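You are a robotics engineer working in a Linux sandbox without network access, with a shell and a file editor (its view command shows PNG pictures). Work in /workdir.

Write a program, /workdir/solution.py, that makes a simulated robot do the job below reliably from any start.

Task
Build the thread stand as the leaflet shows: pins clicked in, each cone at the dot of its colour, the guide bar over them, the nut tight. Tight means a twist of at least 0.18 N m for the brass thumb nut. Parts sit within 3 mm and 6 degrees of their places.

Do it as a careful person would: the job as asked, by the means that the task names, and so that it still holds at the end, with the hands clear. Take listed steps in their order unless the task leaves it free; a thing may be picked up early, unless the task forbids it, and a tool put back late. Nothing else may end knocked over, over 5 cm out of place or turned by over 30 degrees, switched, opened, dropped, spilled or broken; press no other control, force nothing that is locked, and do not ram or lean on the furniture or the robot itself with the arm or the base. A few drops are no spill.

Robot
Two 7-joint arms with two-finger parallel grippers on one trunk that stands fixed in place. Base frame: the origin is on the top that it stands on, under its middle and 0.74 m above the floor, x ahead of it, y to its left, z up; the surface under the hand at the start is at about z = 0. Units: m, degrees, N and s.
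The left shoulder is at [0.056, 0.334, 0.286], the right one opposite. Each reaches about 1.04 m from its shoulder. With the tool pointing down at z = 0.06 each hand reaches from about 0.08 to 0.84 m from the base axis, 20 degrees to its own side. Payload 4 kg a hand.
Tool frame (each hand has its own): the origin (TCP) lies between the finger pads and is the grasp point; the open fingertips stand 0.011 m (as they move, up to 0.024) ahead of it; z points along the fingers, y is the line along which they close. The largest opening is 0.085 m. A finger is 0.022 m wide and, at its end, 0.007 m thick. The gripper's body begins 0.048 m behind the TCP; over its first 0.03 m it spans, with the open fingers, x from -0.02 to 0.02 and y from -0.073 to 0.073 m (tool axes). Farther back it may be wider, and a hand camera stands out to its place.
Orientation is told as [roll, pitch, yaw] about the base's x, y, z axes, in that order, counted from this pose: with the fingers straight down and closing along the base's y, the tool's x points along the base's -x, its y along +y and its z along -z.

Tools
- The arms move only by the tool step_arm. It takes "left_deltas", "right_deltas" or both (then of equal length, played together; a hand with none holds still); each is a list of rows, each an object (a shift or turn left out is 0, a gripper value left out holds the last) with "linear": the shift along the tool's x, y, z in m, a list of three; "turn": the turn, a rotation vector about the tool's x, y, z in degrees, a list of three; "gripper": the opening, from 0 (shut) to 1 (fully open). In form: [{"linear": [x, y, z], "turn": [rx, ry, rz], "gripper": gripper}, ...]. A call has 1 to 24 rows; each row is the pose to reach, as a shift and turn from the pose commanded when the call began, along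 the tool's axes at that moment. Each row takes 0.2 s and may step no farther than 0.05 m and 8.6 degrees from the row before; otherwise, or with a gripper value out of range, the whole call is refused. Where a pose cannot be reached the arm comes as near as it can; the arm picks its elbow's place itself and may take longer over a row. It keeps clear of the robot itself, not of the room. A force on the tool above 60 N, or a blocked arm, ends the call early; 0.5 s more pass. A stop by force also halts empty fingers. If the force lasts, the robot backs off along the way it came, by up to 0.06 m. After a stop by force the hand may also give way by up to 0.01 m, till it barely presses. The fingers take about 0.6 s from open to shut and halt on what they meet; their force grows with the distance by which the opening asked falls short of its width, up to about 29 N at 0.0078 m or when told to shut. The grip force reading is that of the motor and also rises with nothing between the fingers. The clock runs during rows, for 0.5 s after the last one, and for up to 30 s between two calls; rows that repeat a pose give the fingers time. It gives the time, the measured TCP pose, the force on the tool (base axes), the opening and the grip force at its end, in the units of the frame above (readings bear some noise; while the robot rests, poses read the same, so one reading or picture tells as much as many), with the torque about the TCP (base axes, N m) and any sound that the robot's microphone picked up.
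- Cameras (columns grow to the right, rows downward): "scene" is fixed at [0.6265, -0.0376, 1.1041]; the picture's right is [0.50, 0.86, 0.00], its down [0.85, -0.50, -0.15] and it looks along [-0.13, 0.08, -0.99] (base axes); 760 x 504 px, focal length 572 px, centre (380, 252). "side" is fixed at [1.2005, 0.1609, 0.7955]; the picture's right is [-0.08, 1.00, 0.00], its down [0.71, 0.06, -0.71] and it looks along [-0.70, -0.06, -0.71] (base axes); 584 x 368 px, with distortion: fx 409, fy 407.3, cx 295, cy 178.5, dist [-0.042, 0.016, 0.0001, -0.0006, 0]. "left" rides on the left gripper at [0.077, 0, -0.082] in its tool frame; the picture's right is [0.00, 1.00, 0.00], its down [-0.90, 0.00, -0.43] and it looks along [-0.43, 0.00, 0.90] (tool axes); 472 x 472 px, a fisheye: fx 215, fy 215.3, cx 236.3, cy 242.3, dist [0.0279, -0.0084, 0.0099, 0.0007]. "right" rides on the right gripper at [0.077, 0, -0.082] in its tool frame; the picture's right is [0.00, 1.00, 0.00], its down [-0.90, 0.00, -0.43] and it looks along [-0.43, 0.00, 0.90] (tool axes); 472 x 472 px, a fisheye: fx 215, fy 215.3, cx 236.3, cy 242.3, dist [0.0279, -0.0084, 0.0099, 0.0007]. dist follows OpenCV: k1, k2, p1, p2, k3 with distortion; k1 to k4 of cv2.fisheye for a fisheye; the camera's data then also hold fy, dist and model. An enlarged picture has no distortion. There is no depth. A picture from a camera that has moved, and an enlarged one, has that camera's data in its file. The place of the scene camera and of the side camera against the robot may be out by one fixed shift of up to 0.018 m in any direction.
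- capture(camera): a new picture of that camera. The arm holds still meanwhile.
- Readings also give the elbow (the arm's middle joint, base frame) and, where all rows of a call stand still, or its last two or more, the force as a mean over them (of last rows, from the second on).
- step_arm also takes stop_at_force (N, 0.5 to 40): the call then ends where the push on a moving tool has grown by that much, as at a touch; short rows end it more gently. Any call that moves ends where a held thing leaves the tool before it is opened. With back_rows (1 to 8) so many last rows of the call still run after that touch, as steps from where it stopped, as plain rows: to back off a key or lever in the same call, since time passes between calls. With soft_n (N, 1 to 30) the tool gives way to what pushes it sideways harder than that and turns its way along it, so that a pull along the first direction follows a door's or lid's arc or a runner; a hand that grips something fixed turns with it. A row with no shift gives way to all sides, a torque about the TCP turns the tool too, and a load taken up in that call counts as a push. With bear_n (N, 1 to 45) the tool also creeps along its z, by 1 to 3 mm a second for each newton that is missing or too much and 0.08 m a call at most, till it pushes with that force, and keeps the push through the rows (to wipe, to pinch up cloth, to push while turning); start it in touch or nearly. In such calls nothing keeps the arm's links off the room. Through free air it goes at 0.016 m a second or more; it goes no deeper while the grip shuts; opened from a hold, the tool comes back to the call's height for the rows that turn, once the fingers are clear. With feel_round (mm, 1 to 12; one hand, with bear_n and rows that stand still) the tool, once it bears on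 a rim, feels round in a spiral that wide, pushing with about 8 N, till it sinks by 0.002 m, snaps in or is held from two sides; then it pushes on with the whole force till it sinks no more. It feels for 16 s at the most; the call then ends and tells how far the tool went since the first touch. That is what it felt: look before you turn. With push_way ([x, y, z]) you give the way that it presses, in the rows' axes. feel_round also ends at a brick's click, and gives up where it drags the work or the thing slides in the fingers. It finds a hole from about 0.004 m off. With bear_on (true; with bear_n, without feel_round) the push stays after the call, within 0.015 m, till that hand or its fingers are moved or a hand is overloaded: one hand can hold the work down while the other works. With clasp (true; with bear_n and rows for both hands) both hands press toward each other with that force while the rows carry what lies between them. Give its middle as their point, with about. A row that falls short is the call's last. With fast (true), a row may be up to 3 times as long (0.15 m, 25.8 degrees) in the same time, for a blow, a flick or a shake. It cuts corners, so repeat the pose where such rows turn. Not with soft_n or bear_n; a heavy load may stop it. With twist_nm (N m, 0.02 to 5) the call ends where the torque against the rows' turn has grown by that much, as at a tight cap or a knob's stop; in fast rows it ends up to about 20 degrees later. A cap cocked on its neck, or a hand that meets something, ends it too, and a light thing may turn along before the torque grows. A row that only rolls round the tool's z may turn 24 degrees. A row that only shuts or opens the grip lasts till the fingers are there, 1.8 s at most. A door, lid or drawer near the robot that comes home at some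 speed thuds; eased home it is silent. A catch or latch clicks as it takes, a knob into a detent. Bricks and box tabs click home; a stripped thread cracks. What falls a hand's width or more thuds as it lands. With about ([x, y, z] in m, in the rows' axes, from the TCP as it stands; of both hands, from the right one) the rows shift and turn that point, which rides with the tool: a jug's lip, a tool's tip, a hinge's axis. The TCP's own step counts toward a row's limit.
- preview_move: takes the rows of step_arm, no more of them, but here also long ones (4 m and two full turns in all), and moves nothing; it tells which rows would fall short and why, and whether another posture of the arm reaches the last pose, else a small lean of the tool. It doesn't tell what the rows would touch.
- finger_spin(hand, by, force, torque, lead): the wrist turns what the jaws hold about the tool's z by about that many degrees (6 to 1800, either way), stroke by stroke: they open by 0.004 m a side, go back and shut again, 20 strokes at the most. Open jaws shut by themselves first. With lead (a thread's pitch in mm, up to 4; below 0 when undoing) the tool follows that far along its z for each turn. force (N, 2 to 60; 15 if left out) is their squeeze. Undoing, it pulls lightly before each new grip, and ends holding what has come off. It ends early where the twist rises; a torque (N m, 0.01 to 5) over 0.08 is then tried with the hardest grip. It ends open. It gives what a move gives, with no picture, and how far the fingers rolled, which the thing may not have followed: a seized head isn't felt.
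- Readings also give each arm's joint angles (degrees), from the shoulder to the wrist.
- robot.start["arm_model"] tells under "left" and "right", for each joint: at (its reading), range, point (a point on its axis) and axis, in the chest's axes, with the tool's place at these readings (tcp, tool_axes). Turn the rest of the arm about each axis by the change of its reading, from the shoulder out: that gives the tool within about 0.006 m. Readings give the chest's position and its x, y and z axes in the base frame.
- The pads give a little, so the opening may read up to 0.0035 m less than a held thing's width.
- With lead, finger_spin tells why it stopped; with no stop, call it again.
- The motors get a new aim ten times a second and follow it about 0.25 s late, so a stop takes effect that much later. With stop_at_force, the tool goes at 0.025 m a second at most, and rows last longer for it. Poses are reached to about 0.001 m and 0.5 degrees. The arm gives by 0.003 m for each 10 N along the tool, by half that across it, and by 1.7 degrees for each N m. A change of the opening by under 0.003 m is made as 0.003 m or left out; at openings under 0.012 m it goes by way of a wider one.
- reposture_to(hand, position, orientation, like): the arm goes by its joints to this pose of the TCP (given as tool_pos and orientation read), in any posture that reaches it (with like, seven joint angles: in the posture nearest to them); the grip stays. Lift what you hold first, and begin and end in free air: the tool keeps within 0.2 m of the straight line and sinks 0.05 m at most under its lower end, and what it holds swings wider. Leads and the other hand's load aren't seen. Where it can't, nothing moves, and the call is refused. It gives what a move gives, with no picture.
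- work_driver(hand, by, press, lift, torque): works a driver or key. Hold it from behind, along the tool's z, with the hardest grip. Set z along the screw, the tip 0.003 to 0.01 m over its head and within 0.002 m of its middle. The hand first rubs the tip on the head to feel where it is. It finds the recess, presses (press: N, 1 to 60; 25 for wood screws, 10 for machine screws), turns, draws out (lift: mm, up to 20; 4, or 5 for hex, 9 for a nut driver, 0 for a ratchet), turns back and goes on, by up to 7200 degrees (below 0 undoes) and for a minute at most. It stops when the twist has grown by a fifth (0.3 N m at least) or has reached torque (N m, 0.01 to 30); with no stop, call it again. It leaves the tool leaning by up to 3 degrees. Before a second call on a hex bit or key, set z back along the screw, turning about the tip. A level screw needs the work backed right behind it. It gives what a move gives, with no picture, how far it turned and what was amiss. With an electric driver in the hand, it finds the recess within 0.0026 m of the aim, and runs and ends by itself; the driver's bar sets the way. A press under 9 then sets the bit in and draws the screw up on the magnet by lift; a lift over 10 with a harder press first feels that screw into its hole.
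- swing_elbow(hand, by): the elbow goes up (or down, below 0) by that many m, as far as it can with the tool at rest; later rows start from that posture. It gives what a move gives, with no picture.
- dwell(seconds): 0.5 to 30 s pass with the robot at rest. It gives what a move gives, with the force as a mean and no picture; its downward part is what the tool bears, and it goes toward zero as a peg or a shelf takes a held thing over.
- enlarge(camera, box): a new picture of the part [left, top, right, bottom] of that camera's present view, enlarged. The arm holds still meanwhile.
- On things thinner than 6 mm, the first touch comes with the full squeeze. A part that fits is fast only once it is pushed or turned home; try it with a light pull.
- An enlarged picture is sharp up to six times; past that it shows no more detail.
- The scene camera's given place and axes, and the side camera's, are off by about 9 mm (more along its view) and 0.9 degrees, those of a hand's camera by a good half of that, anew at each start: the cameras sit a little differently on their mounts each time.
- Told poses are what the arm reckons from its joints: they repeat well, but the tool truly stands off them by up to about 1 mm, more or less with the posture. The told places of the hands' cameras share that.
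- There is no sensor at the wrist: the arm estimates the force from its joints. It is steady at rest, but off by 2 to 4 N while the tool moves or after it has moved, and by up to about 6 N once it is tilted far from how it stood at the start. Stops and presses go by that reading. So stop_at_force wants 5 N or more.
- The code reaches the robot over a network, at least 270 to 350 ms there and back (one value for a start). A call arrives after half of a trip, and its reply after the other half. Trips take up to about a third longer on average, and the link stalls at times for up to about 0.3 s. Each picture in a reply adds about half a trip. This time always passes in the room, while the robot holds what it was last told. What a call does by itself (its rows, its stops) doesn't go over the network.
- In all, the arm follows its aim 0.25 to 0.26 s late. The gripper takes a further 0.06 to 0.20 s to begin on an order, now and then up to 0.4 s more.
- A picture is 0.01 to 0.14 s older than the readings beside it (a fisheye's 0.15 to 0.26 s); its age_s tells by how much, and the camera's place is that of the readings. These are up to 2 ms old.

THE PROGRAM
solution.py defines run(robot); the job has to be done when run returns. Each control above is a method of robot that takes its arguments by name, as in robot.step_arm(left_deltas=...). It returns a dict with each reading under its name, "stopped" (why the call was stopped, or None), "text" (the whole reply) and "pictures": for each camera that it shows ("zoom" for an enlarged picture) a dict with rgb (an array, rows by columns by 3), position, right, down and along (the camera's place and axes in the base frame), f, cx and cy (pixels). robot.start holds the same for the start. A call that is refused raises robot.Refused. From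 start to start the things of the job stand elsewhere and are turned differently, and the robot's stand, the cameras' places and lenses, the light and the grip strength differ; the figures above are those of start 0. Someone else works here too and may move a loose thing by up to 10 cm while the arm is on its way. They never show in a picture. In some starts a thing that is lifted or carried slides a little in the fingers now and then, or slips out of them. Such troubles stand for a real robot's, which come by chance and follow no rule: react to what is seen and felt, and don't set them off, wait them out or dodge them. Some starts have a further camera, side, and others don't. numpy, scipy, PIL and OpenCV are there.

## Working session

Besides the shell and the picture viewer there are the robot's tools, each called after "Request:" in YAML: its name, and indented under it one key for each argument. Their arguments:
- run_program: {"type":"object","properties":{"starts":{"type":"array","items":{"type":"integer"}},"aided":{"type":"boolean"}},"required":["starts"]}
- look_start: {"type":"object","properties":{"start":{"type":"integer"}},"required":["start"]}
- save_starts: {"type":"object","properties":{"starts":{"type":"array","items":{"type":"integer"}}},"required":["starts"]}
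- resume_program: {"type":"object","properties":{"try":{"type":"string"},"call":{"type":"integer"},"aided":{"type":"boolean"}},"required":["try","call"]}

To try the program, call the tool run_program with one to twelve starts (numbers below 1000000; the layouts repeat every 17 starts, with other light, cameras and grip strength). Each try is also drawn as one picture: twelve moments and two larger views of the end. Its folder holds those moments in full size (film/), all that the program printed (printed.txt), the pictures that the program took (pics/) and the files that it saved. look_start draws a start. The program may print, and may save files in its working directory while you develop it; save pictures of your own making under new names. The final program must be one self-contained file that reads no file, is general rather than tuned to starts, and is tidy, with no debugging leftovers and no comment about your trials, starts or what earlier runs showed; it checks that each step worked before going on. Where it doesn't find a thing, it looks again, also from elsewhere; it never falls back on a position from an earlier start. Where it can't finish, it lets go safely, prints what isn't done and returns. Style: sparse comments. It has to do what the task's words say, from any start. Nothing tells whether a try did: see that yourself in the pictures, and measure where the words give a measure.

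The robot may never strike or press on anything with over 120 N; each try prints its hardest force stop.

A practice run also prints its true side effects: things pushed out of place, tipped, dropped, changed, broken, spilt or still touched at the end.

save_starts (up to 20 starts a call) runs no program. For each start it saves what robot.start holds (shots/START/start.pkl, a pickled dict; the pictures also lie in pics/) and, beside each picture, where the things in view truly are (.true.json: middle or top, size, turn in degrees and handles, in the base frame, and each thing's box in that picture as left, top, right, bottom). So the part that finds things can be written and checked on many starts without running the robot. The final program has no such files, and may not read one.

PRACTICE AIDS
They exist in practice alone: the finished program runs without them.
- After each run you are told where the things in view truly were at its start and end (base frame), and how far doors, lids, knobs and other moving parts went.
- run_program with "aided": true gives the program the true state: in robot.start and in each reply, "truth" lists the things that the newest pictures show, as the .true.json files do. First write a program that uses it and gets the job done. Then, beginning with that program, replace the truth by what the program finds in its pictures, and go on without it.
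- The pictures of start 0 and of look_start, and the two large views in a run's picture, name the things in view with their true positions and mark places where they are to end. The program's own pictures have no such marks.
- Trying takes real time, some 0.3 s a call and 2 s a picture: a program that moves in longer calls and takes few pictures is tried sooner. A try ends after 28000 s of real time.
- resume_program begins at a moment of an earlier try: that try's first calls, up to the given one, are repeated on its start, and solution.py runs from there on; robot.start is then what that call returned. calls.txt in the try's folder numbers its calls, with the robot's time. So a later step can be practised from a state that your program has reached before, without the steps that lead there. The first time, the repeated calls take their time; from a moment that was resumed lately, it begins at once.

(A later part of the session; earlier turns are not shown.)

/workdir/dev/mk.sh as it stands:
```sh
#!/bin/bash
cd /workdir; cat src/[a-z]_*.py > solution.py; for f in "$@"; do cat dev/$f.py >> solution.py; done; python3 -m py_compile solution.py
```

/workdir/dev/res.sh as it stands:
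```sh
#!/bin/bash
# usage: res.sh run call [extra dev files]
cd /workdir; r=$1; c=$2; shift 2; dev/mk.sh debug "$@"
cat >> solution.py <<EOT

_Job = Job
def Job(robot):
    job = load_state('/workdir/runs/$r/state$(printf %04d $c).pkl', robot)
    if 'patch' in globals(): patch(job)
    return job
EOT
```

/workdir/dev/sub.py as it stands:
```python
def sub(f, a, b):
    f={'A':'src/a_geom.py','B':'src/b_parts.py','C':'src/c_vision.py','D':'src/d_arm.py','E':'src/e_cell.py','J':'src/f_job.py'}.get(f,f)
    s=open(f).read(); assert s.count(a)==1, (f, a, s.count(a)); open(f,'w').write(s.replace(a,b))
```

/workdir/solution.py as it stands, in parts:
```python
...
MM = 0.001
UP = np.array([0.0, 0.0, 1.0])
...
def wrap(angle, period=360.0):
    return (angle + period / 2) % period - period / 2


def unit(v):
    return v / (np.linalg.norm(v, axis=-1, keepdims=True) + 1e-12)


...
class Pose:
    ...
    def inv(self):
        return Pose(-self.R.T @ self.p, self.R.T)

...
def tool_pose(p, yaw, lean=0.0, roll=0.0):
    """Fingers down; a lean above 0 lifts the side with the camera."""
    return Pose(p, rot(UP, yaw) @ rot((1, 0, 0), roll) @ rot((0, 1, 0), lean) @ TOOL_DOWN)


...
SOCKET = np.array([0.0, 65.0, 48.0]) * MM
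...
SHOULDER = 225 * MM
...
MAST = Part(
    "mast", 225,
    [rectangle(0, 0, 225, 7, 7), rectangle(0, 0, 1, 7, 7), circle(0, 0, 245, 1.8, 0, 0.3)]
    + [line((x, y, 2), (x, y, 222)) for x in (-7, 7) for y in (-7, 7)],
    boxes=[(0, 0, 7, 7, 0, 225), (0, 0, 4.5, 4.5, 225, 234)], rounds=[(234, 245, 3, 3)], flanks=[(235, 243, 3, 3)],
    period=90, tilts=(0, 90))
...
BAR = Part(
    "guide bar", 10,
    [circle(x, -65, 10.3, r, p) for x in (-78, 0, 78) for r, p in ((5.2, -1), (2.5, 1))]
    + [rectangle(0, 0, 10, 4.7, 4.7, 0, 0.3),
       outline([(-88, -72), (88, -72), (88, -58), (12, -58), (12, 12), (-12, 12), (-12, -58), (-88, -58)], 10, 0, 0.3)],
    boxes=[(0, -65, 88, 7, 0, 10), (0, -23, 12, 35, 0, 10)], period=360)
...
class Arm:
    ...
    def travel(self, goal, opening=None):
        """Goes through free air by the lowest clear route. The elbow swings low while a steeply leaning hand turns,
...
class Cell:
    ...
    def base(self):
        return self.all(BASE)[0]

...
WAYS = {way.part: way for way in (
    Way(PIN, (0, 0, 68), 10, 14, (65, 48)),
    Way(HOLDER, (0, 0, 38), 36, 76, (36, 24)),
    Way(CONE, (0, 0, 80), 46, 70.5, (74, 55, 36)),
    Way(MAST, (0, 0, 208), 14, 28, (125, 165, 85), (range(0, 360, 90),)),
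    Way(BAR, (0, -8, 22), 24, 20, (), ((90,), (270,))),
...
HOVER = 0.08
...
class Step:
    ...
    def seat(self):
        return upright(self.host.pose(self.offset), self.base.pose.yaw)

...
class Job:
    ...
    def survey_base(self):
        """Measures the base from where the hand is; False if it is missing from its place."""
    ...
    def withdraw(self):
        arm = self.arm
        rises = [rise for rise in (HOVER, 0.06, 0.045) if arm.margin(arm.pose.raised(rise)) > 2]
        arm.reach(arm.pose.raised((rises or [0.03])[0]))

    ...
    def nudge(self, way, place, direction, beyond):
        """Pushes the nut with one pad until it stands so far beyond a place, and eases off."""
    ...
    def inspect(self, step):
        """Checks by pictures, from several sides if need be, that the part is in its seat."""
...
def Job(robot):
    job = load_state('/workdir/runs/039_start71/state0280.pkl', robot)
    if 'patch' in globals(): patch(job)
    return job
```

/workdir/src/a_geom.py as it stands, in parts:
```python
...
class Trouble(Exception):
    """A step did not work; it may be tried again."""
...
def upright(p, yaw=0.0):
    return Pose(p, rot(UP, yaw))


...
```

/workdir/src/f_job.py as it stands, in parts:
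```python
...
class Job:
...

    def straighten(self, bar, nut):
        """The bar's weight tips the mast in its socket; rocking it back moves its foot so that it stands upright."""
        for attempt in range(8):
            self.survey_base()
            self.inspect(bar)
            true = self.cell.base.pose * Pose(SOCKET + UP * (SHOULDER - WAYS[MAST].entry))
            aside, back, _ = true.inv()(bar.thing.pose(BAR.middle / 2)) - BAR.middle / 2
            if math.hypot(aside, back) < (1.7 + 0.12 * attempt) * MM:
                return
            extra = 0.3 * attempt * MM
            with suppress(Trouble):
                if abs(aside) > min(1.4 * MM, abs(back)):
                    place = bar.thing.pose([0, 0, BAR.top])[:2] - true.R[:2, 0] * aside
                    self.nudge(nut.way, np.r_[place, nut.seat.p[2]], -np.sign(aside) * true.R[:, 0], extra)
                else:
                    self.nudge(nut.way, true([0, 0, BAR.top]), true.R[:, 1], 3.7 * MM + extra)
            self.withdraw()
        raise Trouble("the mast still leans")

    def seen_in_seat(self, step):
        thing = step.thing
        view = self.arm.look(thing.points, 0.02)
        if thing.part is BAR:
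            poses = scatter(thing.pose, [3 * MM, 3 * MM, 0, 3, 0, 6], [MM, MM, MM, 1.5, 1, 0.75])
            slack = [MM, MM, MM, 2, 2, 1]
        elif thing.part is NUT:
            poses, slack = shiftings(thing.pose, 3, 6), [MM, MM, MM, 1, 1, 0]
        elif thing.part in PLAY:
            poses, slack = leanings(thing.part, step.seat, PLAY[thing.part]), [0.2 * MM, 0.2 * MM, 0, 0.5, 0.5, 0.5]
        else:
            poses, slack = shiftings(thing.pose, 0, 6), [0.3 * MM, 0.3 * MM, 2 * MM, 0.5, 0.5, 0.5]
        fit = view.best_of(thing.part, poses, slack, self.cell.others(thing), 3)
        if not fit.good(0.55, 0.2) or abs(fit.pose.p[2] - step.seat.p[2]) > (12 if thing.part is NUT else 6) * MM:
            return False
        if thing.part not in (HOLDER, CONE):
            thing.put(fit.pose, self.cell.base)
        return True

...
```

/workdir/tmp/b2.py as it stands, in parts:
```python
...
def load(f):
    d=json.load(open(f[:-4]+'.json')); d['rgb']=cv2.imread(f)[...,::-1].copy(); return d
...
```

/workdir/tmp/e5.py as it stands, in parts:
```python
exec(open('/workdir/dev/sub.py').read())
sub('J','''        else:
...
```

```bash
cd /workdir && sed -n '/def set_free/,/def line_up/p' src/f_job.py; f=$(ls shots/*/pics/*scene*.true.json | head -1); python3 -c "
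import json,sys
d=json.load(open('$f'))
print(type(d)); 
for t in (d if isinstance(d,list) else d.get('things',d)): print(t)
" | cut -c1-300 | head -20; cat dev/x8.py | head -40
```

```text
    def set_free(self, goal):
        """Lowers the held part until it touches, and lets go."""
        arm, thing = self.arm, self.arm.held
        if arm.creep(goal.raised(8 * MM), 4 * MM, 8):
            arm.creep(goal, MM, 6)
        thing.put(thing.pose)
        arm.held = None
        arm.grip(WAYS[thing.part].opening)
        self.withdraw()

    def vantage(self, step):
        """A pose beside the seat from which the camera sees it."""
        arm, thing, cell = self.arm, step.thing, self.cell
        goals, merits = self.seatings(arm, step, thing.local.inv())
        marks = np.vstack([cell.base.pose(BASE.edges[::5, :3]), step.mouth(circle(0, 0, 1, 6)[::3, :3])])
        weights = np.r_[BASE.edges[::5, 7] / BASE.edges[::5, 7].sum(), np.full(10, 0.1)]
        fixed = [other for other in cell.others(thing) if other is not cell.base]
        options = []
        for i in np.argsort(-merits)[:8]:
            back, side = rot(UP, split(goals[i])[0])[:, :2].T
            size = min(thing.part.radius, 0.03) + 0.008
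            for shift in (back * size, side * (size + 0.01), -side * (size + 0.01), -back * 0.08):
                pose = goals[i].moved(step.mouth.p - step.seat.p + shift).raised(0.04)
                if merits[i] > 0 and arm.margin(pose) > 3 and arm.clearance([pose])[0] > 0.008:
                    blocking = fixed + [Thing(thing.part, pose * thing.local)]
                    seen = arm.preview(pose).free(marks, cell.base, blocking) @ weights
                    options.append((merits[i] + 25 * seen - 100 * np.linalg.norm(shift), pose))
        if not options:
            raise Trouble(f"the seat of the {thing} is out of reach")
        return max(options, key=lambda option: option[0])[1]

    def fit_base(self):
        cell, base = self.cell, self.cell.base
        view = self.arm.look(base.pose(BASE_MARKS), 0.03)
        return view.fit(BASE, base.pose, [3 * MM, 3 * MM, 0.7 * MM, 0, 0, 1], 3 * MM, cell.others(base))

    def survey_base(self):
        """Measures the base from where the hand is; False if it is missing from its place."""
        fit = self.fit_base()
        if fit.seen > 0.2 and fit.support < 0.7 and self.cell.refind(self.arm, self.cell.base):
            fit = self.fit_base()
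        if fit.good(0.6, 0.1):
            self.cell.base.put(fit.pose)
        return fit.seen < 0.2 or fit.support >= 0.6

    def survey_host(self, step):
        """Measures how the pin or mast that takes the part leans."""
        arm, cell, base, host = self.arm, self.cell, self.cell.base, step.host
        if host is not base:
            part = STUD if step.thing.part is NUT else host.part
            view = arm.look(step.mouth([[0, 0, 0], [0, 0, -0.02]]), 0.015)
            poses = leanings(host.part, host.pose, PLAY[host.part])
            fit = view.best_of(part, poses, [0.1 * MM, 0.1 * MM, 0, 0.5, 0.5, 0], cell.others(host), 3)
            if fit.good(0.55, 0.15):
                host.put(fit.pose, base)

    def bring(self, step):
        """Carries the part to beside its seat and measures both."""
        for _ in range(5):
            expected = step.mouth.p
            self.arm.travel(self.vantage(step))
            slid = self.gauge()
            if not self.survey_base():
                self.cell.seek(self.cell.base)
            elif np.linalg.norm(step.mouth.p - expected) < 0.01 and slid < 0.015:
                return self.survey_host(step)
        raise Trouble("the base could not be made out")

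    def line_up(self, step):
<class 'dict'>
{'name': 'thread stand base', 'centre': [0.371, 0.191, 0.024], 'size': [0.236, 0.134, 0.048], 'yaw': 160.0, 'tilt': 0, 'foot_top_z': [0.0, 0.048], 'box': [373, 106, 462, 233]}
{'name': 'cone holder', 'centre': [0.467, -0.033, 0.025], 'size': [0.052, 0.052, 0.05], 'yaw': -41.0, 'tilt': 0, 'foot_top_z': [0.0, 0.05], 'box': [329, 253, 355, 280]}
{'name': 'red thread cone', 'centre': [0.694, 0.425, 0.053], 'size': [0.058, 0.055, 0.105], 'yaw': 64.0, 'tilt': 0, 'foot_top_z': [0.0, 0.105], 'box': [590, 234, 633, 266]}
{'name': 'cone holder', 'centre': [0.687, 0.234, 0.025], 'size': [0.052, 0.052, 0.05], 'yaw': 174.0, 'tilt': 0, 'foot_top_z': [0.0, 0.05], 'box': [504, 283, 532, 310]}
{'name': 'yellow thread cone', 'centre': [0.424, 0.378, 0.053], 'size': [0.058, 0.055, 0.105], 'yaw': 50.0, 'tilt': 0, 'foot_top_z': [0.0, 0.105], 'box': [497, 122, 532, 160]}
{'name': 'cone holder', 'centre': [0.791, 0.291, 0.025], 'size': [0.052, 0.052, 0.05], 'yaw': 64.0, 'tilt': 0, 'foot_top_z': [0.0, 0.05], 'box': [558, 316, 587, 343]}
{'name': 'blue thread cone', 'centre': [0.536, 0.278, 0.053], 'size': [0.058, 0.055, 0.105], 'yaw': 39.0, 'tilt': 0, 'foot_top_z': [0.0, 0.105], 'box': [483, 199, 517, 233]}
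{'name': 'square mast', 'centre': [0.363, -0.12, 0.127], 'size': [0.014, 0.014, 0.245], 'yaw': 40.0, 'tilt': 0, 'foot_top_z': [0.004, 0.249], 'box': [246, 215, 280, 245]}
{'name': 'thread guide bar', 'centre': [0.224, -0.007, 0.019], 'size': [0.176, 0.084, 0.01], 'yaw': 55.0, 'tilt': 0, 'foot_top_z': [0.014, 0.024], 'box': [287, 131, 336, 178]}
{'name': 'spool pin', 'centre': [0.25, -0.215, 0.051], 'size': [0.01, 0.01, 0.09], 'yaw': 40.0, 'tilt': 0, 'foot_top_z': [0.006, 0.096], 'box': [190, 204, 207, 217]}
{'name': 'spool pin', 'centre': [0.286, -0.185, 0.051], 'size': [0.01, 0.01, 0.09], 'yaw': 40.0, 'tilt': 0, 'foot_top_z': [0.006, 0.096], 'box': [214, 213, 230, 226]}
{'name': 'spool pin', 'centre': [0.322, -0.154, 0.051], 'size': [0.01, 0.01, 0.09], 'yaw': 40.0, 'tilt': 0, 'foot_top_z': [0.006, 0.096], 'box': [238, 222, 252, 234]}
{'name': 'brass thumb nut', 'centre': [0.414, -0.073, 0.008], 'size': [0.028, 0.028, 0.015], 'yaw': -39.0, 'tilt': 0, 'foot_top_z': [0.0, 0.015], 'box': [303, 245, 318, 260]}
{'name': 'pin block', 'centre': [0.308, -0.167, 0.013], 'size': [0.2, 0.07, 0.026], 'yaw': 40.0, 'tilt': 0, 'foot_top_z': [0.0, 0.026], 'box': [186, 194, 297, 264]}
{'name': 'wooden rest', 'centre': [0.23, -0.012, 0.007], 'size': [0.122, 0.094, 0.014], 'yaw': 55.0, 'tilt': 0, 'foot_top_z': [0.0, 0.014], 'box': [285, 134, 322, 185]}
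{'name': 'black thread cone', 'centre': [0.612, 0.35, 0.053], 'size': [0.058, 0.055, 0.105], 'yaw': 45.0, 'tilt': 0, 'foot_top_z': [0.0, 0.105], 'box': [534, 215, 573, 248]}
def lean_of(job, step):
    arm, cell = job.arm, job.cell
    cell.overlook(step.seat([0, 0, PIN.top]), 0.24, [arm]); job.survey_base()
    view = arm.look(step.thing.points, 0.02)
    fit = view.best_of(PIN, leanings(PIN, step.seat, 4), [0.1 * MM, 0.1 * MM, 0, 0.5, 0.5, 0], cell.others(step.thing), 3)
    off = (fit.pose([0, 0, PIN.top]) - step.seat([0, 0, PIN.top])) * [1, 1, 0]
    print('lean', fit.pose.tilt, off / MM, fit.support)
    return off
def run(robot):
    job = Job(robot); arm = job.arm; job.cell.reply = robot.start; arm.track()
    step = job.steps[0]; step.thing.put(step.seat, job.cell.base); arm.held = None
    for over in (-1 * MM, 0, 1.5 * MM):
        off = lean_of(job, step)
        pose = max([tool_pose(step.seat([0, 0, 0.085]), heading(off) + t) for t in (90, 270)], key=arm.margin)
        arm.travel(pose.raised(0.04), 0.032); arm.reach(pose)
        room = (arm.opening - 0.01) / 2
        arm.slide(pose.moved(-unit(off) * (room + over)), MM)
        print('pushed', arm.reading('contact_force'), (arm.pose.p - pose.p) / MM, room / MM)
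        arm.reach(pose); arm.reach(pose.raised(0.05))
    lean_of(job, step)
```

```bash
cd /workdir && cat > dev/x9.py <<'EOF'
def _straighten(self, bar, nut):
    arm = self.arm
    def true(): return self.cell.base.pose * Pose(SOCKET + UP * (SHOULDER - WAYS[MAST].entry))
    def measure(tag):
        out = []
        for turn in (90, 0):
            pose = tool_pose(nut.seat.p + nut.way.grip + UP * HOVER, true().yaw + 90 + turn + 0)
            arm.travel(pose, nut.way.opening)
            self.survey_base(); self.inspect(bar)
            t = true()
            out.append(np.r_[(t.inv()(bar.thing.pose([0, 0, BAR.top])))[:2] / MM, wrap(bar.thing.pose.yaw - t.yaw)])
        truth = {x['name']: x for x in self.cell.reply.get('truth', [])}
        print(tag, *out, truth.get('thread guide bar', {}).get('centre'), truth.get('brass thumb nut', {}).get('centre'), true()(BAR.middle).round(4) * 1000)
        return out[0][:2]
    def push(d, beyond):
        t = true()
        self.nudge(nut.way, t([0, 0, BAR.top]), t.R @ unit(np.array([*d, 0.0])), beyond * MM)
        self.withdraw()
        return measure(f'push {d} {beyond}')
    measure('start')
    push((0, 1), 3.7)
    push((1, 0), 4.5)
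    push((0, 1), 3.7)
    push((0, 1), 5.0)
    push((-1, 0), 4.5)
    push((0, 1), 3.7)
    push((1, 1), 5.5)
    push((0, 1), 3.7)
Job.straighten = _straighten
EOF
dev/res.sh 039_start71 280 x9; tail -8 solution.py
```

```text
    push((0, 1), 3.7)
Job.straighten = _straighten

_Job = Job
def Job(robot):
    job = load_state('/workdir/runs/039_start71/state0280.pkl', robot)
    if 'patch' in globals(): patch(job)
    return job
```

Request:
resume_program:
  try: "039_start71"
  call: 280
  aided: true

```text
start 71: the program ran to its end; ended at 1144 s after 159 calls; force stops 0; side effects: none; picture: runs/043_start71/film.png
truly, at the start (base frame, m): thread stand base middle [0.402, 0.132, 0.024], turned -108.0 degrees; cone holder middle [0.558, 0.017, 0.025], turned 90.0 degrees; red thread cone middle [0.65, 0.493, 0.053], turned -15.0 degrees; cone holder middle [0.491, 0.476, 0.025], turned 52.0 degrees; yellow thread cone middle [0.419, 0.39, 0.053], turned -100.0 degrees; cone holder middle [0.759, 0.406, 0.025], turned 77.0 degrees; blue thread cone middle [0.539, 0.3, 0.053], turned 125.0 degrees; square mast middle [0.319, -0.063, 0.127], turned 61.0 degrees; thread guide bar middle [0.137, -0.038, 0.019], turned 54.0 degrees; spool pin middle [0.248, -0.192, 0.051], turned 61.0 degrees; spool pin middle [0.271, -0.151, 0.051], turned 61.0 degrees; spool pin middle [0.294, -0.11, 0.051], turned 61.0 degrees; brass thumb nut middle [0.439, -0.047, 0.008], turned -108.0 degrees; black thread cone middle [0.612, 0.35, 0.053], turned 45.0 degrees; thread stand leaflet middle [0.292, 0.5, 0.133], turned 45.0 degrees; pin block middle [0.284, -0.126, 0.013], turned 61.0 degrees
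truly, at the end (base frame, m): thread stand base middle [0.402, 0.132, 0.024], turned -108.0 degrees; cone holder middle [0.408, 0.212, 0.045], turned 99.0 degrees; red thread cone middle [0.408, 0.212, 0.078], turned -22.0 degrees; cone holder middle [0.384, 0.138, 0.045], turned 125.0 degrees; yellow thread cone middle [0.384, 0.138, 0.078], turned -147.0 degrees; cone holder middle [0.36, 0.063, 0.045], turned -130.0 degrees; blue thread cone middle [0.36, 0.062, 0.078], turned -2.0 degrees; square mast middle [0.445, 0.118, 0.143], turned -108.0 degrees; thread guide bar middle [0.417, 0.128, 0.25], turned -109.0 degrees; spool pin middle [0.384, 0.138, 0.051], turned 32.0 degrees; brass thumb nut middle [0.445, 0.119, 0.262], turned -115.0 degrees; thread stand leaflet middle [0.293, 0.5, 0.133], turned 46.0 degrees
start [-0.9  -3.27 -1.01] [-0.89 -2.91 -1.55] [0.416, 0.129, 0.25] [0.444, 0.119, 0.263] [418.4 126.1 249.2]
push (0, 1) 3.7 [-1.18 -1.7  -0.21] [-0.67 -1.43 -0.85] [0.417, 0.128, 0.25] [0.445, 0.118, 0.262] [418.6 126.2 249.1]
push (1, 0) 4.5 [-1.33 -1.83 -0.2 ] [-1.03 -1.73 -0.85] [0.417, 0.128, 0.25] [0.445, 0.119, 0.262] [418.7 126.1 249. ]
push (0, 1) 3.7 [-1.15 -1.41 -0.22] [-1.14 -1.27 -0.87] [0.417, 0.128, 0.25] [0.445, 0.119, 0.262] [419.  126.  249.1]
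push (0, 1) 5.0 [-1.27 -2.79 -0.15] [-1.04 -2.51 -0.84] [0.416, 0.128, 0.25] [0.444, 0.119, 0.262] [418.5 126.1 249.2]
push (-1, 0) 4.5 [-1.   -3.87 -0.09] [-0.86 -3.65 -0.83] [0.415, 0.128, 0.25] [0.443, 0.119, 0.263] [418.4 125.7 249. ]
push (0, 1) 3.7 [-0.94 -1.42 -0.08] [-0.5  -1.39 -0.85] [0.417, 0.128, 0.25] [0.445, 0.118, 0.262] [419.  126.3 249.3]
push (1, 1) 5.5 [-1.12 -1.64 -0.26] [-1.17 -1.38 -0.84] [0.417, 0.128, 0.25] [0.445, 0.119, 0.262] [418.4 126.  249.2]
push (0, 1) 3.7 [-1.1  -1.46 -0.22] [-1.   -1.51 -0.85] [0.417, 0.128, 0.25] [0.445, 0.119, 0.262] [418.9 125.9 249. ]
```

```bash
cd /workdir && cat dev/sub.py && python3 - <<'EOF'
exec(open('dev/sub.py').read())
s = open('src/f_job.py').read()
a = s.index('    def straighten(self'); b = s.index('    def seen_in_seat')
new = '''    def straighten(self, bar, nut):
        """The bar's weight tips the mast in its socket; rocking it back moves its foot so that it stands upright."""
        for allowed in np.linspace(1.5, 3, 7) * MM:
            self.survey_base()
            self.inspect(bar)
            true = self.cell.base.pose * Pose(SOCKET + UP * (SHOULDER - WAYS[MAST].entry))
            aside, back, _ = true.inv()(bar.thing.pose(BAR.middle / 2)) - BAR.middle / 2
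            if math.hypot(aside, back) < allowed:
                return
            if allowed >= 3 * MM:
                raise Trouble("the mast still leans")
            with suppress(Trouble):
                if abs(aside) > max(1.8 * MM, abs(back)):
                    place = bar.thing.pose([0, 0, BAR.top])[:2] - true.R[:2, 0] * aside
                    self.nudge(nut.way, np.r_[place, nut.seat.p[2]], -np.sign(aside) * true.R[:, 0], 0)
                else:
                    self.nudge(nut.way, true([0, 0, BAR.top]), true.R[:, 1], 3.7 * MM)
            self.withdraw()

'''
open('src/f_job.py', 'w').write(s[:a] + new + s[b:])
import numpy as np
print(np.linspace(1.5, 3, 7)[-1] * 0.001 >= 3 * 0.001)
EOF
grep -n "^MM" src/*.py; dev/res.sh 039_start71 280
```

```text
def sub(f, a, b):
    f={'A':'src/a_geom.py','B':'src/b_parts.py','C':'src/c_vision.py','D':'src/d_arm.py','E':'src/e_cell.py','J':'src/f_job.py'}.get(f,f)
    s=open(f).read(); assert s.count(a)==1, (f, a, s.count(a)); open(f,'w').write(s.replace(a,b))
True
src/a_geom.py:14:MM = 0.001
```

Request:
resume_program:
  try: "039_start71"
  call: 280

```text
start 71: the program ran to its end; ended at 910 s after 75 calls; force stops 0; side effects: none; picture: runs/044_start71/film.png
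truly, at the start (base frame, m): thread stand base middle [0.402, 0.132, 0.024], turned -108.0 degrees; cone holder middle [0.558, 0.017, 0.025], turned 90.0 degrees; red thread cone middle [0.65, 0.493, 0.053], turned -15.0 degrees; cone holder middle [0.491, 0.476, 0.025], turned 52.0 degrees; yellow thread cone middle [0.419, 0.39, 0.053], turned -100.0 degrees; cone holder middle [0.759, 0.406, 0.025], turned 77.0 degrees; blue thread cone middle [0.539, 0.3, 0.053], turned 125.0 degrees; square mast middle [0.319, -0.063, 0.127], turned 61.0 degrees; thread guide bar middle [0.137, -0.038, 0.019], turned 54.0 degrees; spool pin middle [0.248, -0.192, 0.051], turned 61.0 degrees; spool pin middle [0.271, -0.151, 0.051], turned 61.0 degrees; spool pin middle [0.294, -0.11, 0.051], turned 61.0 degrees; brass thumb nut middle [0.439, -0.047, 0.008], turned -108.0 degrees; black thread cone middle [0.612, 0.35, 0.053], turned 45.0 degrees; thread stand leaflet middle [0.292, 0.5, 0.133], turned 45.0 degrees; pin block middle [0.284, -0.126, 0.013], turned 61.0 degrees
truly, at the end (base frame, m): thread stand base middle [0.402, 0.132, 0.024], turned -108.0 degrees; cone holder middle [0.408, 0.212, 0.045], turned 99.0 degrees; red thread cone middle [0.408, 0.212, 0.078], turned -22.0 degrees; cone holder middle [0.384, 0.138, 0.045], turned 125.0 degrees; yellow thread cone middle [0.384, 0.138, 0.078], turned -147.0 degrees; cone holder middle [0.36, 0.063, 0.045], turned -130.0 degrees; blue thread cone middle [0.36, 0.062, 0.078], turned -2.0 degrees; square mast middle [0.445, 0.118, 0.143], turned -108.0 degrees; thread guide bar middle [0.417, 0.129, 0.25], turned -110.0 degrees; spool pin middle [0.384, 0.138, 0.051], turned 32.0 degrees; spool pin middle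 [0.36, 0.064, 0.051], turned -50.0 degrees; brass thumb nut middle [0.445, 0.118, 0.262], turned -115.0 degrees; thread stand leaflet middle [0.293, 0.5, 0.133], turned 46.0 degrees
```

```bash
cd /workdir && grep -E "errors|twist|TROUBLE" runs/044_start71/log.txt; cat runs/044_start71/printed.txt; cat src/e_cell.py
```

```text
  c 309 finger_sp l 0 {'by': 900, 'lead': 1.0, 'torque': 0.25} [0.4453, 0.1191, 0.2797] [0.1, -0.6, 44.8] F [-3.0, -2.3, -0.5] Tz 0.09 o 0.0388 0 q 0 25 -44 87 19 75 89 ['fingers rolled: 490.0', 'strokes: 5', 'stopped: the twist at the wrist rose to the torque asked for']
314 827s   twist 0.46
318 828s   errors [-1.03 -3.06  0.18] -3.515
328 849s   errors [-1.51 -1.71  0.41] -2.021
336 866s   errors [-1.43 -1.67  0.33] -2.277
344 883s   errors [-1.4  -2.98  0.1 ] -2.078
352 900s   errors [-1.34 -1.77  0.12] -1.996


KIT = {BASE: 1, BAR: 1, CONE: 4, HOLDER: 3, BLOCK: 1, NUT: 1}
BASE_MARKS = np.array([*HOLES, *DOTS, SOCKET])
SCENE_TILES = ((0.45, 0.12), (0.25, -0.1), (0.68, 0.34), (0.25, 0.25), (0.6, -0.1), (0.55, 0.5), (0.8, 0.1))
SWEEP = ((0.45, 0.15), (0.25, 0.25), (0.45, 0.4), (0.7, 0.5), (0.7, 0.25), (0.55, -0.05), (0.3, -0.2), (0.2, 0.0))


class Cell:
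    """The robot and what is known of the table."""

    def __init__(self, robot):
        self.robot, self.reply = robot, robot.start
        self.scene = View(robot.start["pictures"]["scene"])
        self.things, self.ground, self.fence, self.rest = [], [], None, None
        self.berth, self.clearing = 0.06, (np.zeros(2), -9.0)
        self.heard = ""
        self.dot_votes, self.mirages = [], []
        self.arms = [Arm(self, hand) for hand in HANDS]

    def call(self, name, **arguments):
        try:
            reply = getattr(self.robot, name)(**arguments)
        except self.robot.Refused as refusal:
            raise Trouble(f"{name} was refused: {refusal}") from None
        if "left_tool_pos" in reply:
            self.reply = reply
            self.heard += "".join(line for line in reply["text"].splitlines() if line.startswith("heard"))
        return reply

    def enlarge(self, camera, wide, pixels, pad):
        size = np.array(wide.rgb.shape[1::-1])
        low, high = pixels.min(0) - pad, pixels.max(0) + pad
        half = np.minimum(size * max(((high - low) / size).max(), 1 / 6), size) / 2
        middle = np.clip((low + high) / 2, half, size - half)
        box = np.r_[middle - half, middle + half].round().astype(int).tolist()
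        return self.call("enlarge", camera=camera, box=box)["pictures"]["zoom"]

    def all(self, part):
        return [thing for thing in self.things if thing.part is part]

    @property
    def base(self):
        return self.all(BASE)[0]

    def others(self, thing):
        return [other for other in self.things if other is not thing and not other.lost]

    def note_ground(self):
        self.ground = [thing.middle[:2] for thing in self.things]
        self.ground += [mark[:2] for base in self.all(BASE) for mark in base.pose(BASE_MARKS)]
        self.fence = ConvexHull(self.ground, qhull_options="QJ").equations if len(self.ground) > 3 else None

    def beyond(self, points):
        """How far points lie outside the ground that the kit was found on."""
        return (points[..., :2] @ self.fence[:, :2].T + self.fence[:, 2]).max(-1)

    def unknown_distance(self, points):
        """Outside that ground and the clearing round a stray part, things as tall as the leaflet may stand."""
        if self.fence is None:
            return points[..., 2] - 0.27
        centre, radius = self.clearing
        outside = np.minimum(self.beyond(points), np.linalg.norm(points[..., :2] - centre, axis=-1) - radius)
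        return np.maximum(points[..., 2] - 0.27, 0.87 * (0.06 + 0.55 * points[..., 2] - outside))

    def room(self, thing, points):
        """The room that a thing would have to spare at these points."""
        gaps = [other.distance(points) for other in self.others(thing)] + [0.07 - 4 * self.beyond(points)]
        return np.min(gaps + [np.linalg.norm(points - self.rest, axis=-1) - 0.07], 0)

    def free_places(self, thing, tilt):
        """Poses for a thing on the emptiest parts of the table, and the room that each has."""
        low, high = np.min(self.ground, 0), np.max(self.ground, 0)
        spots = np.array(list(itertools.product(*(np.arange(a, b, 0.03) for a, b in zip(low, high)), [0.015])))
        places = [thing.part.resting(spot, 0, tilt).spun(yaw, spot)
                  for spot in spots[np.argsort(-self.room(thing, spots))[:40]] for yaw in range(0, 360, 30)]
        return places, self.room(thing, np.array([place(thing.part.balls[::3, :3]) for place in places])).min(1)

    def lift_hands(self):
        rises = {arm: arm.pose.R.T @ UP * max(0, 0.42 - arm.pose.p[2]) for arm in self.arms}
        self.call("step_arm", **{f"{arm.hand}_deltas": [{"linear": (rise * k / 10).tolist()} for k in range(1, 11)]
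                                 for arm, rise in rises.items()})
        for arm in self.arms:
            arm.track()
            arm.park()

    def make_way(self, arm):
        for other in self.arms:
            if other is not arm:
                other.park()

    def overlook(self, centre, distance, arms):
        """Takes a camera to a new place above a point; gives its arm, or None where none gets there."""
        options = []
        for arm, turn, lean in itertools.product(arms, range(30, 360, 50), (22, 0, -12)):
            pose = arm.aim(centre, distance, arm.bearing(centre) + turn, lean)
            margin, (shift, swing) = arm.margin(pose), pose.gap(arm.pose)
            if margin > 5 and arm.clearance([pose], FULL_OPEN)[0] > 0.03 and (shift > 0.15 or swing > 60):
                options.append((min(margin, 25) + 20 * arm.calibrated + lean / 3, arm, pose))
        for _, arm, pose in sorted(options, key=lambda option: -option[0])[:3]:
            with suppress(Trouble):
                self.make_way(arm)
                arm.travel(pose, None if arm.held else FULL_OPEN)
                return arm
        return None

    def hand_views(self, places=SWEEP, radii=(0.22,)):
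        """Views of these places, each with the middle and radius of what it covers."""
        for x, y, *_ in places:
            centre = np.r_[x, y, 0.03]
            arm = self.overlook(centre, 0.46, [arm for arm in self.arms if arm.held] or self.arms)
            for radius in radii if arm else ():
                yield arm.look(centre, radius), centre, 1.2 * radius

    def scene_views(self):
        for arm in self.arms:
            if not arm.held:
                arm.park()
        scene = self.scene
        for x, y in SCENE_TILES:
            centre = np.r_[x, y, 0.03]
            picture = self.enlarge("scene", scene, scene.project([centre]), 0.24 / scene.pixel(centre))
            yield View(picture, np.r_[(scene.told.inv() * scene.camera).p, 0, 0, 0]), centre, 0.36

    def flats(self, part):
        """The things on which a part may have come to rest."""
        return [] if part in (BASE, BLOCK) else self.all(BASE) + self.all(BLOCK)

    def level(self, part, points):
        """The height of the top under each point."""
        levels = np.zeros(points.shape[:-1])
        for flat in self.flats(part):
            *_, top = flat.part.boxes[0]
            over = flat.distance(points * [1, 1, 0] + UP * top / 2) < -2 * MM
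            levels = np.where(over, top, levels)
        return levels

    def settle(self, view, part, pose):
        """The pose, along the line of sight, in which a part rests on what is under it."""
        mark = part.middle if pose.lying else part.middle * [1, 1, 0] + UP * part.top
        seen = place = pose(mark)
        sight = (view.camera.p - seen) / (view.camera.p - seen)[2]
        for _ in range(2):
            if pose.lying:
                poses = [part.resting(place, 0, tilt).spun(heading(pose.R[:, 2]), place)
                         for tilt in part.tilts[-1] + np.arange(-30, 31, 2)]
                points = np.array([p(part.keel) for p in poses])
                rises = (self.level(part, points) - points[..., 2]).max(1)
                rest = min((p.raised(rise) for p, rise in zip(poses, rises)), key=lambda p: p(mark)[2])
            else:
                level = self.level(part, place)
                if part is BAR and (view.tool is None or abs(pose.p[2] - REST_TOP) < abs(pose.p[2] - level)):
                    level = REST_TOP
                rest = part.resting(place, level).spun(pose.yaw, place)
            place = seen + sight * (rest(mark) - seen)[2]
        return rest.moved(place - rest(mark))

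    def match(self, view, part, guess, radius, swing, others, rough=False, most=4):
        """Parts of a kind that rest about as guessed, the best first; rough allows for a camera that is out."""
        depth = (0.01 if part.radius > 0.05 else 3 * MM) if rough else MM
        slack = [5 * MM, 5 * MM, depth, rough, rough, 3 if part.period else 0]
        fits = []
        for fit in view.candidates(part, guess, radius, swing, most) + [Fit(guess)]:
            pose = self.settle(view, part, fit.pose)
            if not pose.lying:
                shapes = [CAPS.get(part, part)] + [part] * (part in CAPS and not rough)
                reach = (4 if part.radius > 0.05 else 1.5) * MM
                fit = max((view.fit(shape, pose, slack, reach, others) for shape in shapes), key=lambda f: f.support)
            elif part in CAPS:
                ridge = pose(line((-8, 0, 0), (-8, 0, part.top / MM))[:, :3])
                shifts = scatter(pose, [0, MM, 5 * MM, 0, 0, 0], [0.5 * MM] * 6)
                pose = view.best_of(part, shifts, [0, MM, 2 * MM, 1, 0, 0], others, 3).pose
                fit = Fit(pose, fit.support, view.free(ridge, Thing(part, pose), others).mean() ** 3)
            else:
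                fit = view.fit_fallen(part, pose, others)
            if rough and part in (BLOCK, BAR) and 0.4 < fit.support < 0.8:
                poses = scatter(fit.pose, [6 * MM, 4 * MM, 0.016, 0, 0, 1], [MM, MM, 4 * MM, 1, 1, 0.5])
                fit = max(fit, view.best_of(part, poses, slack, others, 2), key=lambda f: f.support)
            if part is BAR and view.tool and 0.3 < fit.support < 0.8:
                tilted = view.fit_fallen(part, fit.pose, others)
                fit = tilted if tilted.support > fit.support + 0.1 else fit
            if fit.seen > 0.25 and fit.support > 0.62 and looks_right(view, part, fit.pose):
                fit.colour = cone_colour(view, fit.pose) if part is CONE and not pose.lying else None
                if part is not BAR or fit.pose.tilt < 4:
                    fit.pose = self.settle(view, part, fit.pose)
                if not self.taken(view, Thing(part, fit.pose), others):
                    fits.append(fit)
        return sorted(fits, key=lambda fit: -fit.support)

    def taken(self, view, thing, known):
        """Whether a known thing is in that place or, for a standing rod, anywhere behind its cap."""
        part, cap = thing.part, thing.pose([0, 0, thing.part.top])
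        behind = np.linspace(cap, view.onto_table(cap), 40 if part in CAPS and not thing.pose.lying else 0)
        rivals = [t for t in known if t not in self.flats(part) and not t.stands_in(part)]
        return any(rival.distance(thing.middle) < 0.008 or (rival.distance(behind) < 2 * MM).any() for rival in rivals)

    def spot(self, view, part, centre, radius, known, tilt=0):
        """Parts of a kind in a wide view, other than the known things."""
        found = []
        guess = part.resting(centre, REST_TOP if part is BAR else 0, tilt)
        for fit in self.match(view, part, guess, radius, 180, known, True, 20 if part in CAPS else 12):
            thing = Thing(part, fit.pose, colour=fit.colour)
            whole = not part.period or view.shows(thing.points).all()
            doubtful = (tilt or part in CAPS) and not (view.tool and amid_wood(view, thing, known))
            if fit.good(0.62 if tilt else 0.72, 0.35) and whole and not doubtful and not self.taken(view, thing, found):
                found.append(thing)
        return found

    @property
    def lacking(self):
        return {part: count - len(self.all(part)) for part, count in KIT.items() if len(self.all(part)) < count}

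    def survey(self, views):
        """Goes through the views until the kit is complete."""
        for view, centre, radius in views:
            for part, count in self.lacking.items():
                found = self.spot(view, part, centre, radius, self.things)[:count]
                self.things += found
                if found and part is BLOCK:
                    self.things += [Thing(PIN, Pose(seat), found[0]) for seat in PIN_SEATS]
                    self.things += [Thing(MAST, Pose(MAST_SEAT), found[0])]
                    self.orient(view, found[0])
            self.note_ground()
            if not self.lacking:
                return

    def orient(self, view, block):
        """Tells the two ends of the block apart by what stands in it."""
        def support(pose):
            block.put(pose)
            riders = [thing for thing in self.things if thing.parent is block]
            slack = [2 * MM, 2 * MM, MM, 0.5, 0.5, 0]
            fits = [view.best_of(t.part, shiftings(t.pose, 4, 0), slack, self.others(t), 2) for t in riders]
            return sum(fit.support * fit.seen for fit in fits)

        block.put(max([block.pose, block.pose * upright([0, 0, 0], 180)], key=support))

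    def finds(self, view, centre, radius, thing, nests):
        """Where a view shows a thing: in one of its nests, or standing or lying in the open."""
        part, others = thing.part, self.others(thing)
        for nest in nests if view.tool else ():
            poses = leanings(part, nest.pose) if part in CAPS else shiftings(nest.pose, 2, 3)
            fit = view.best_of(CAPS.get(part, part), poses, [0.5 * MM] * 3 + [0.2] * 3, others, 3)
            if fit.good(0.75, 0.35) and (part not in CAPS or looks_right(view, part, fit.pose)):
                yield nest
        for tilt in part.tilts if view.tool else (0,):
            yield from self.spot(view, part, centre, radius, others, tilt)

    def seek(self, thing, nests=()):
        """Finds a thing that is no longer where it was; places that misled twice are passed over."""
        if not thing.lost and (thing.pose.lying or thing.part in CAPS):
            self.mirages.append(thing.middle)
        nearby = self.hand_views([thing.middle] * 2, (0.08, 0.19) if thing.part in CAPS else (0.19,))
        for view, centre, radius in itertools.chain(nearby, self.scene_views(), self.hand_views()):
            finds = self.finds(view, centre, radius, thing, nests)
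            for found in sorted(finds, key=lambda t: (t.parent is None, np.linalg.norm((t.middle - centre)[:2]))):
                misled = sum(np.linalg.norm(found.middle - mirage) < 0.02 for mirage in self.mirages)
                if found.colour in (thing.colour, None) and misled < 2 and self.beyond(found.middle) < 0.25:
                    thing.put(found.pose, found.parent)
                    if thing.part is BLOCK:
                        self.orient(view, thing)
                    return
        self.mirages = []
        raise Trouble(f"the {thing} is nowhere to be seen")

    def refind(self, arm, thing, support=0.0):
        """Finds a loose thing close to where it was, from where the hand is."""
        view = arm.look(thing.points, 0.03)
        fits = self.match(view, thing.part, thing.pose, 0.03, 18 if thing.pose.lying else 8, self.others(thing))
        if not fits or fits[0].support < support:
            return False
        thing.put(fits[0].pose)
        thing.colour = fits[0].colour or thing.colour
        if thing.part in CAPS and not thing.pose.lying:
            self.plumb(view, thing)
        return True

    def plumb(self, view, rod):
        """A standing rod is found by its cap; its flanks tell whether it stands free or sticks in a hole."""
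        part, cap = rod.part, rod.pose([0, 0, rod.part.top])
        sight = (view.camera.p - cap) / (view.camera.p - cap)[2]
        groups = [[rod.pose]]
        bores = [(flat.pose(mouth), depth) for flat in self.flats(part) for mouth, depth in BORES[flat.part]]
        for mouth, depth in bores:
            tops = [cap + sight * (mouth[2] + part.top - sink - cap[2]) for sink in np.arange(2 * MM, depth, MM)]
            poses = [Pose(top, tipping(top - mouth) @ rod.pose.R) * Pose(-UP * part.top) for top in tops]
            groups.append([pose for pose in poses if pose.tilt < 20])
        fits = [view.best_of(part, poses, [0.5 * MM] * 3 + [0.5] * 3, self.others(rod), 3) for poses in groups if poses]
        best = max(fits, key=lambda fit: fit.support)
        if best.good(0.5, 0.3):
            rod.put(best.pose)

    def calibrate(self, arm):
        """Finds how the hand's camera truly sits, from views of the base."""
        base, first = self.base, self.base.pose
        centre = base.pose([0, 0.014, PLATE_TOP])
        outward = centre[:2] - arm.kin.shoulder[:2]
        spot = arm.kin.shoulder[:2] + unit(outward) * np.clip(np.linalg.norm(outward), 0.36, 0.58)
        bearing = arm.bearing(spot)
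        poses = [tool_pose([*spot, 0.29], bearing + turn) for turn in (180, 290)]
        poses += [tool_pose([*spot, 0.185], bearing + turn) for turn in (300, 180, 60)]
        poses += [tool_pose([*spot, 0.29], bearing + 70)]
        poses += [arm.aim(centre + rot(UP, bearing) @ [along, 0, 0], 0.33, bearing + turn, 22)
                  for along, turn in ((-0.06, 110), (0.07, 150))]
        sights = []
        for pose in poses:
            lifted = [pose.raised(rise) for rise in (0, 0.04, 0.08, 0.14)]
            lifted = [pose for pose in lifted if arm.margin(pose) > 4 and arm.clearance([pose], FULL_OPEN)[0] > 0.03]
            if not lifted:
                continue
            arm.travel(lifted[0], FULL_OPEN)
            view = arm.look(base.pose(BASE_MARKS), 0.02 if sights else 0.045)
            fits = self.match(view, BASE, base.pose, 0.045, 6, self.others(base), True, 2)
            if fits and fits[0].good():
                fit = view.fit(BASE, fits[0].seen_at, [0.01] * 3 + [2] * 3, 1.5 * MM, self.others(base))
                sights.append((view, view.project(fit.pose(BASE_MARKS))))
                base.put(upright([*fit.pose.p[:2], 0], fit.pose.yaw))
                if view.free(fit.pose(DOTS), Thing(BASE, fit.pose), self.others(base)).all():
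                    self.dot_votes.append(dot_colours(view, fit.pose))
        if len(sights) < 5:
            self.seek(base)
            raise Trouble("too few views of the base")

        def misses(x):
            marks = upright(x[6:9], math.degrees(x[9]))(BASE_MARKS)
            slips = x[10:].reshape(-1, 6)
            rows = [(lens(view.picture, view.told.nudged(x[:6] + slip).inv()(marks)) - pixels).ravel() / 0.1
                    for (view, pixels), slip in zip(sights, slips)]
            return np.concatenate([*rows, (slips / ([0.2 * MM] * 3 + [0.0005] * 3)).ravel(), x[:6] / 0.01, [x[8] / MM]])

        guess = np.r_[arm.correction, base.pose.p, math.radians(base.pose.yaw), np.zeros(6 * len(sights))]
        x = least_squares(misses, guess, x_scale=1e-3).x
        if abs(x[10:].reshape(-1, 6)[:, :3]).max() > 1.2 * MM:
            raise Trouble("the views of the base disagree")
        base.put(upright(x[6:9], math.degrees(x[9])))
        if not any(other.calibrated for other in self.arms):
            shift = np.r_[(base.pose.p - first.p)[:2], 0]
            self.scene.camera = self.scene.camera.moved(shift)
            for thing in self.others(base):
                if thing.parent is None:
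                    thing.put(thing.pose.moved(shift))
            self.note_ground()
        arm.correction, arm.calibrated, self.berth = x[:6], True, 0.035
```

```bash
cd /workdir && python3 - <<'EOF'
exec(open('dev/sub.py').read())
sub('J', "np.linspace(1.5, 3, 7) * MM", "np.linspace(1.75, 3, 6) * MM")
EOF
dev/mk.sh; rm -f v[0-9]*.jpg; wc solution.py; awk 'length > 120' solution.py | wc -l; grep -nE "open\(|pickle|truth|debug|TODO|imwrite|print\(" solution.py; cat src/a_geom.py | head -60; mkdir -p tmp/src_045 && cp src/*.py tmp/src_045/
```

```text
 2000 12127 99089 solution.py
0
1927:                print(f"Trouble with the {step}: {trouble}.")
1998:        print(f"Not finished: {trouble}.")
1999:        print("Not done:", ", ".join(map(str, job.steps)) or ("setting the mast upright" if job.done else "all steps"))
"""Builds the thread stand: pins, cone holders, cones, mast, guide bar, thumb nut."""
import itertools
import math
from contextlib import suppress
from functools import partial

import cv2
import numpy as np
from scipy import ndimage
from scipy.optimize import least_squares
from scipy.spatial import ConvexHull
from scipy.spatial.transform import Rotation

MM = 0.001
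UP = np.array([0.0, 0.0, 1.0])
HANDS = ("left", "right")
TOOL_DOWN = np.diag([-1.0, 1.0, -1.0])


class Trouble(Exception):
    """A step did not work; it may be tried again."""


def wrap(angle, period=360.0):
    return (angle + period / 2) % period - period / 2


def unit(v):
    return v / (np.linalg.norm(v, axis=-1, keepdims=True) + 1e-12)


def heading(v):
    return math.degrees(math.atan2(v[1], v[0]))


def rot(axis, degrees):
    x, y, z = axis
    k = np.array([[0.0, -z, y], [z, 0.0, -x], [-y, x, 0.0]])
    a = math.radians(degrees)
    return np.eye(3) + math.sin(a) * k + (1 - math.cos(a)) * k @ k


def tipping(axis):
    """The turn that tips the plumb line onto an axis."""
    return rot(unit(np.cross(UP, axis)), math.degrees(math.acos(unit(axis)[2])))


def turn_of(matrix):
    return Rotation.from_matrix(matrix).as_rotvec(degrees=True)


class Pose:
    def __init__(self, p, R=None):
        self.p = np.array(p, float)
        self.R = np.eye(3) if R is None else np.array(R, float)

    def __mul__(self, other):
        return Pose(self.p + self.R @ other.p, self.R @ other.R)

    def __call__(self, points):
```

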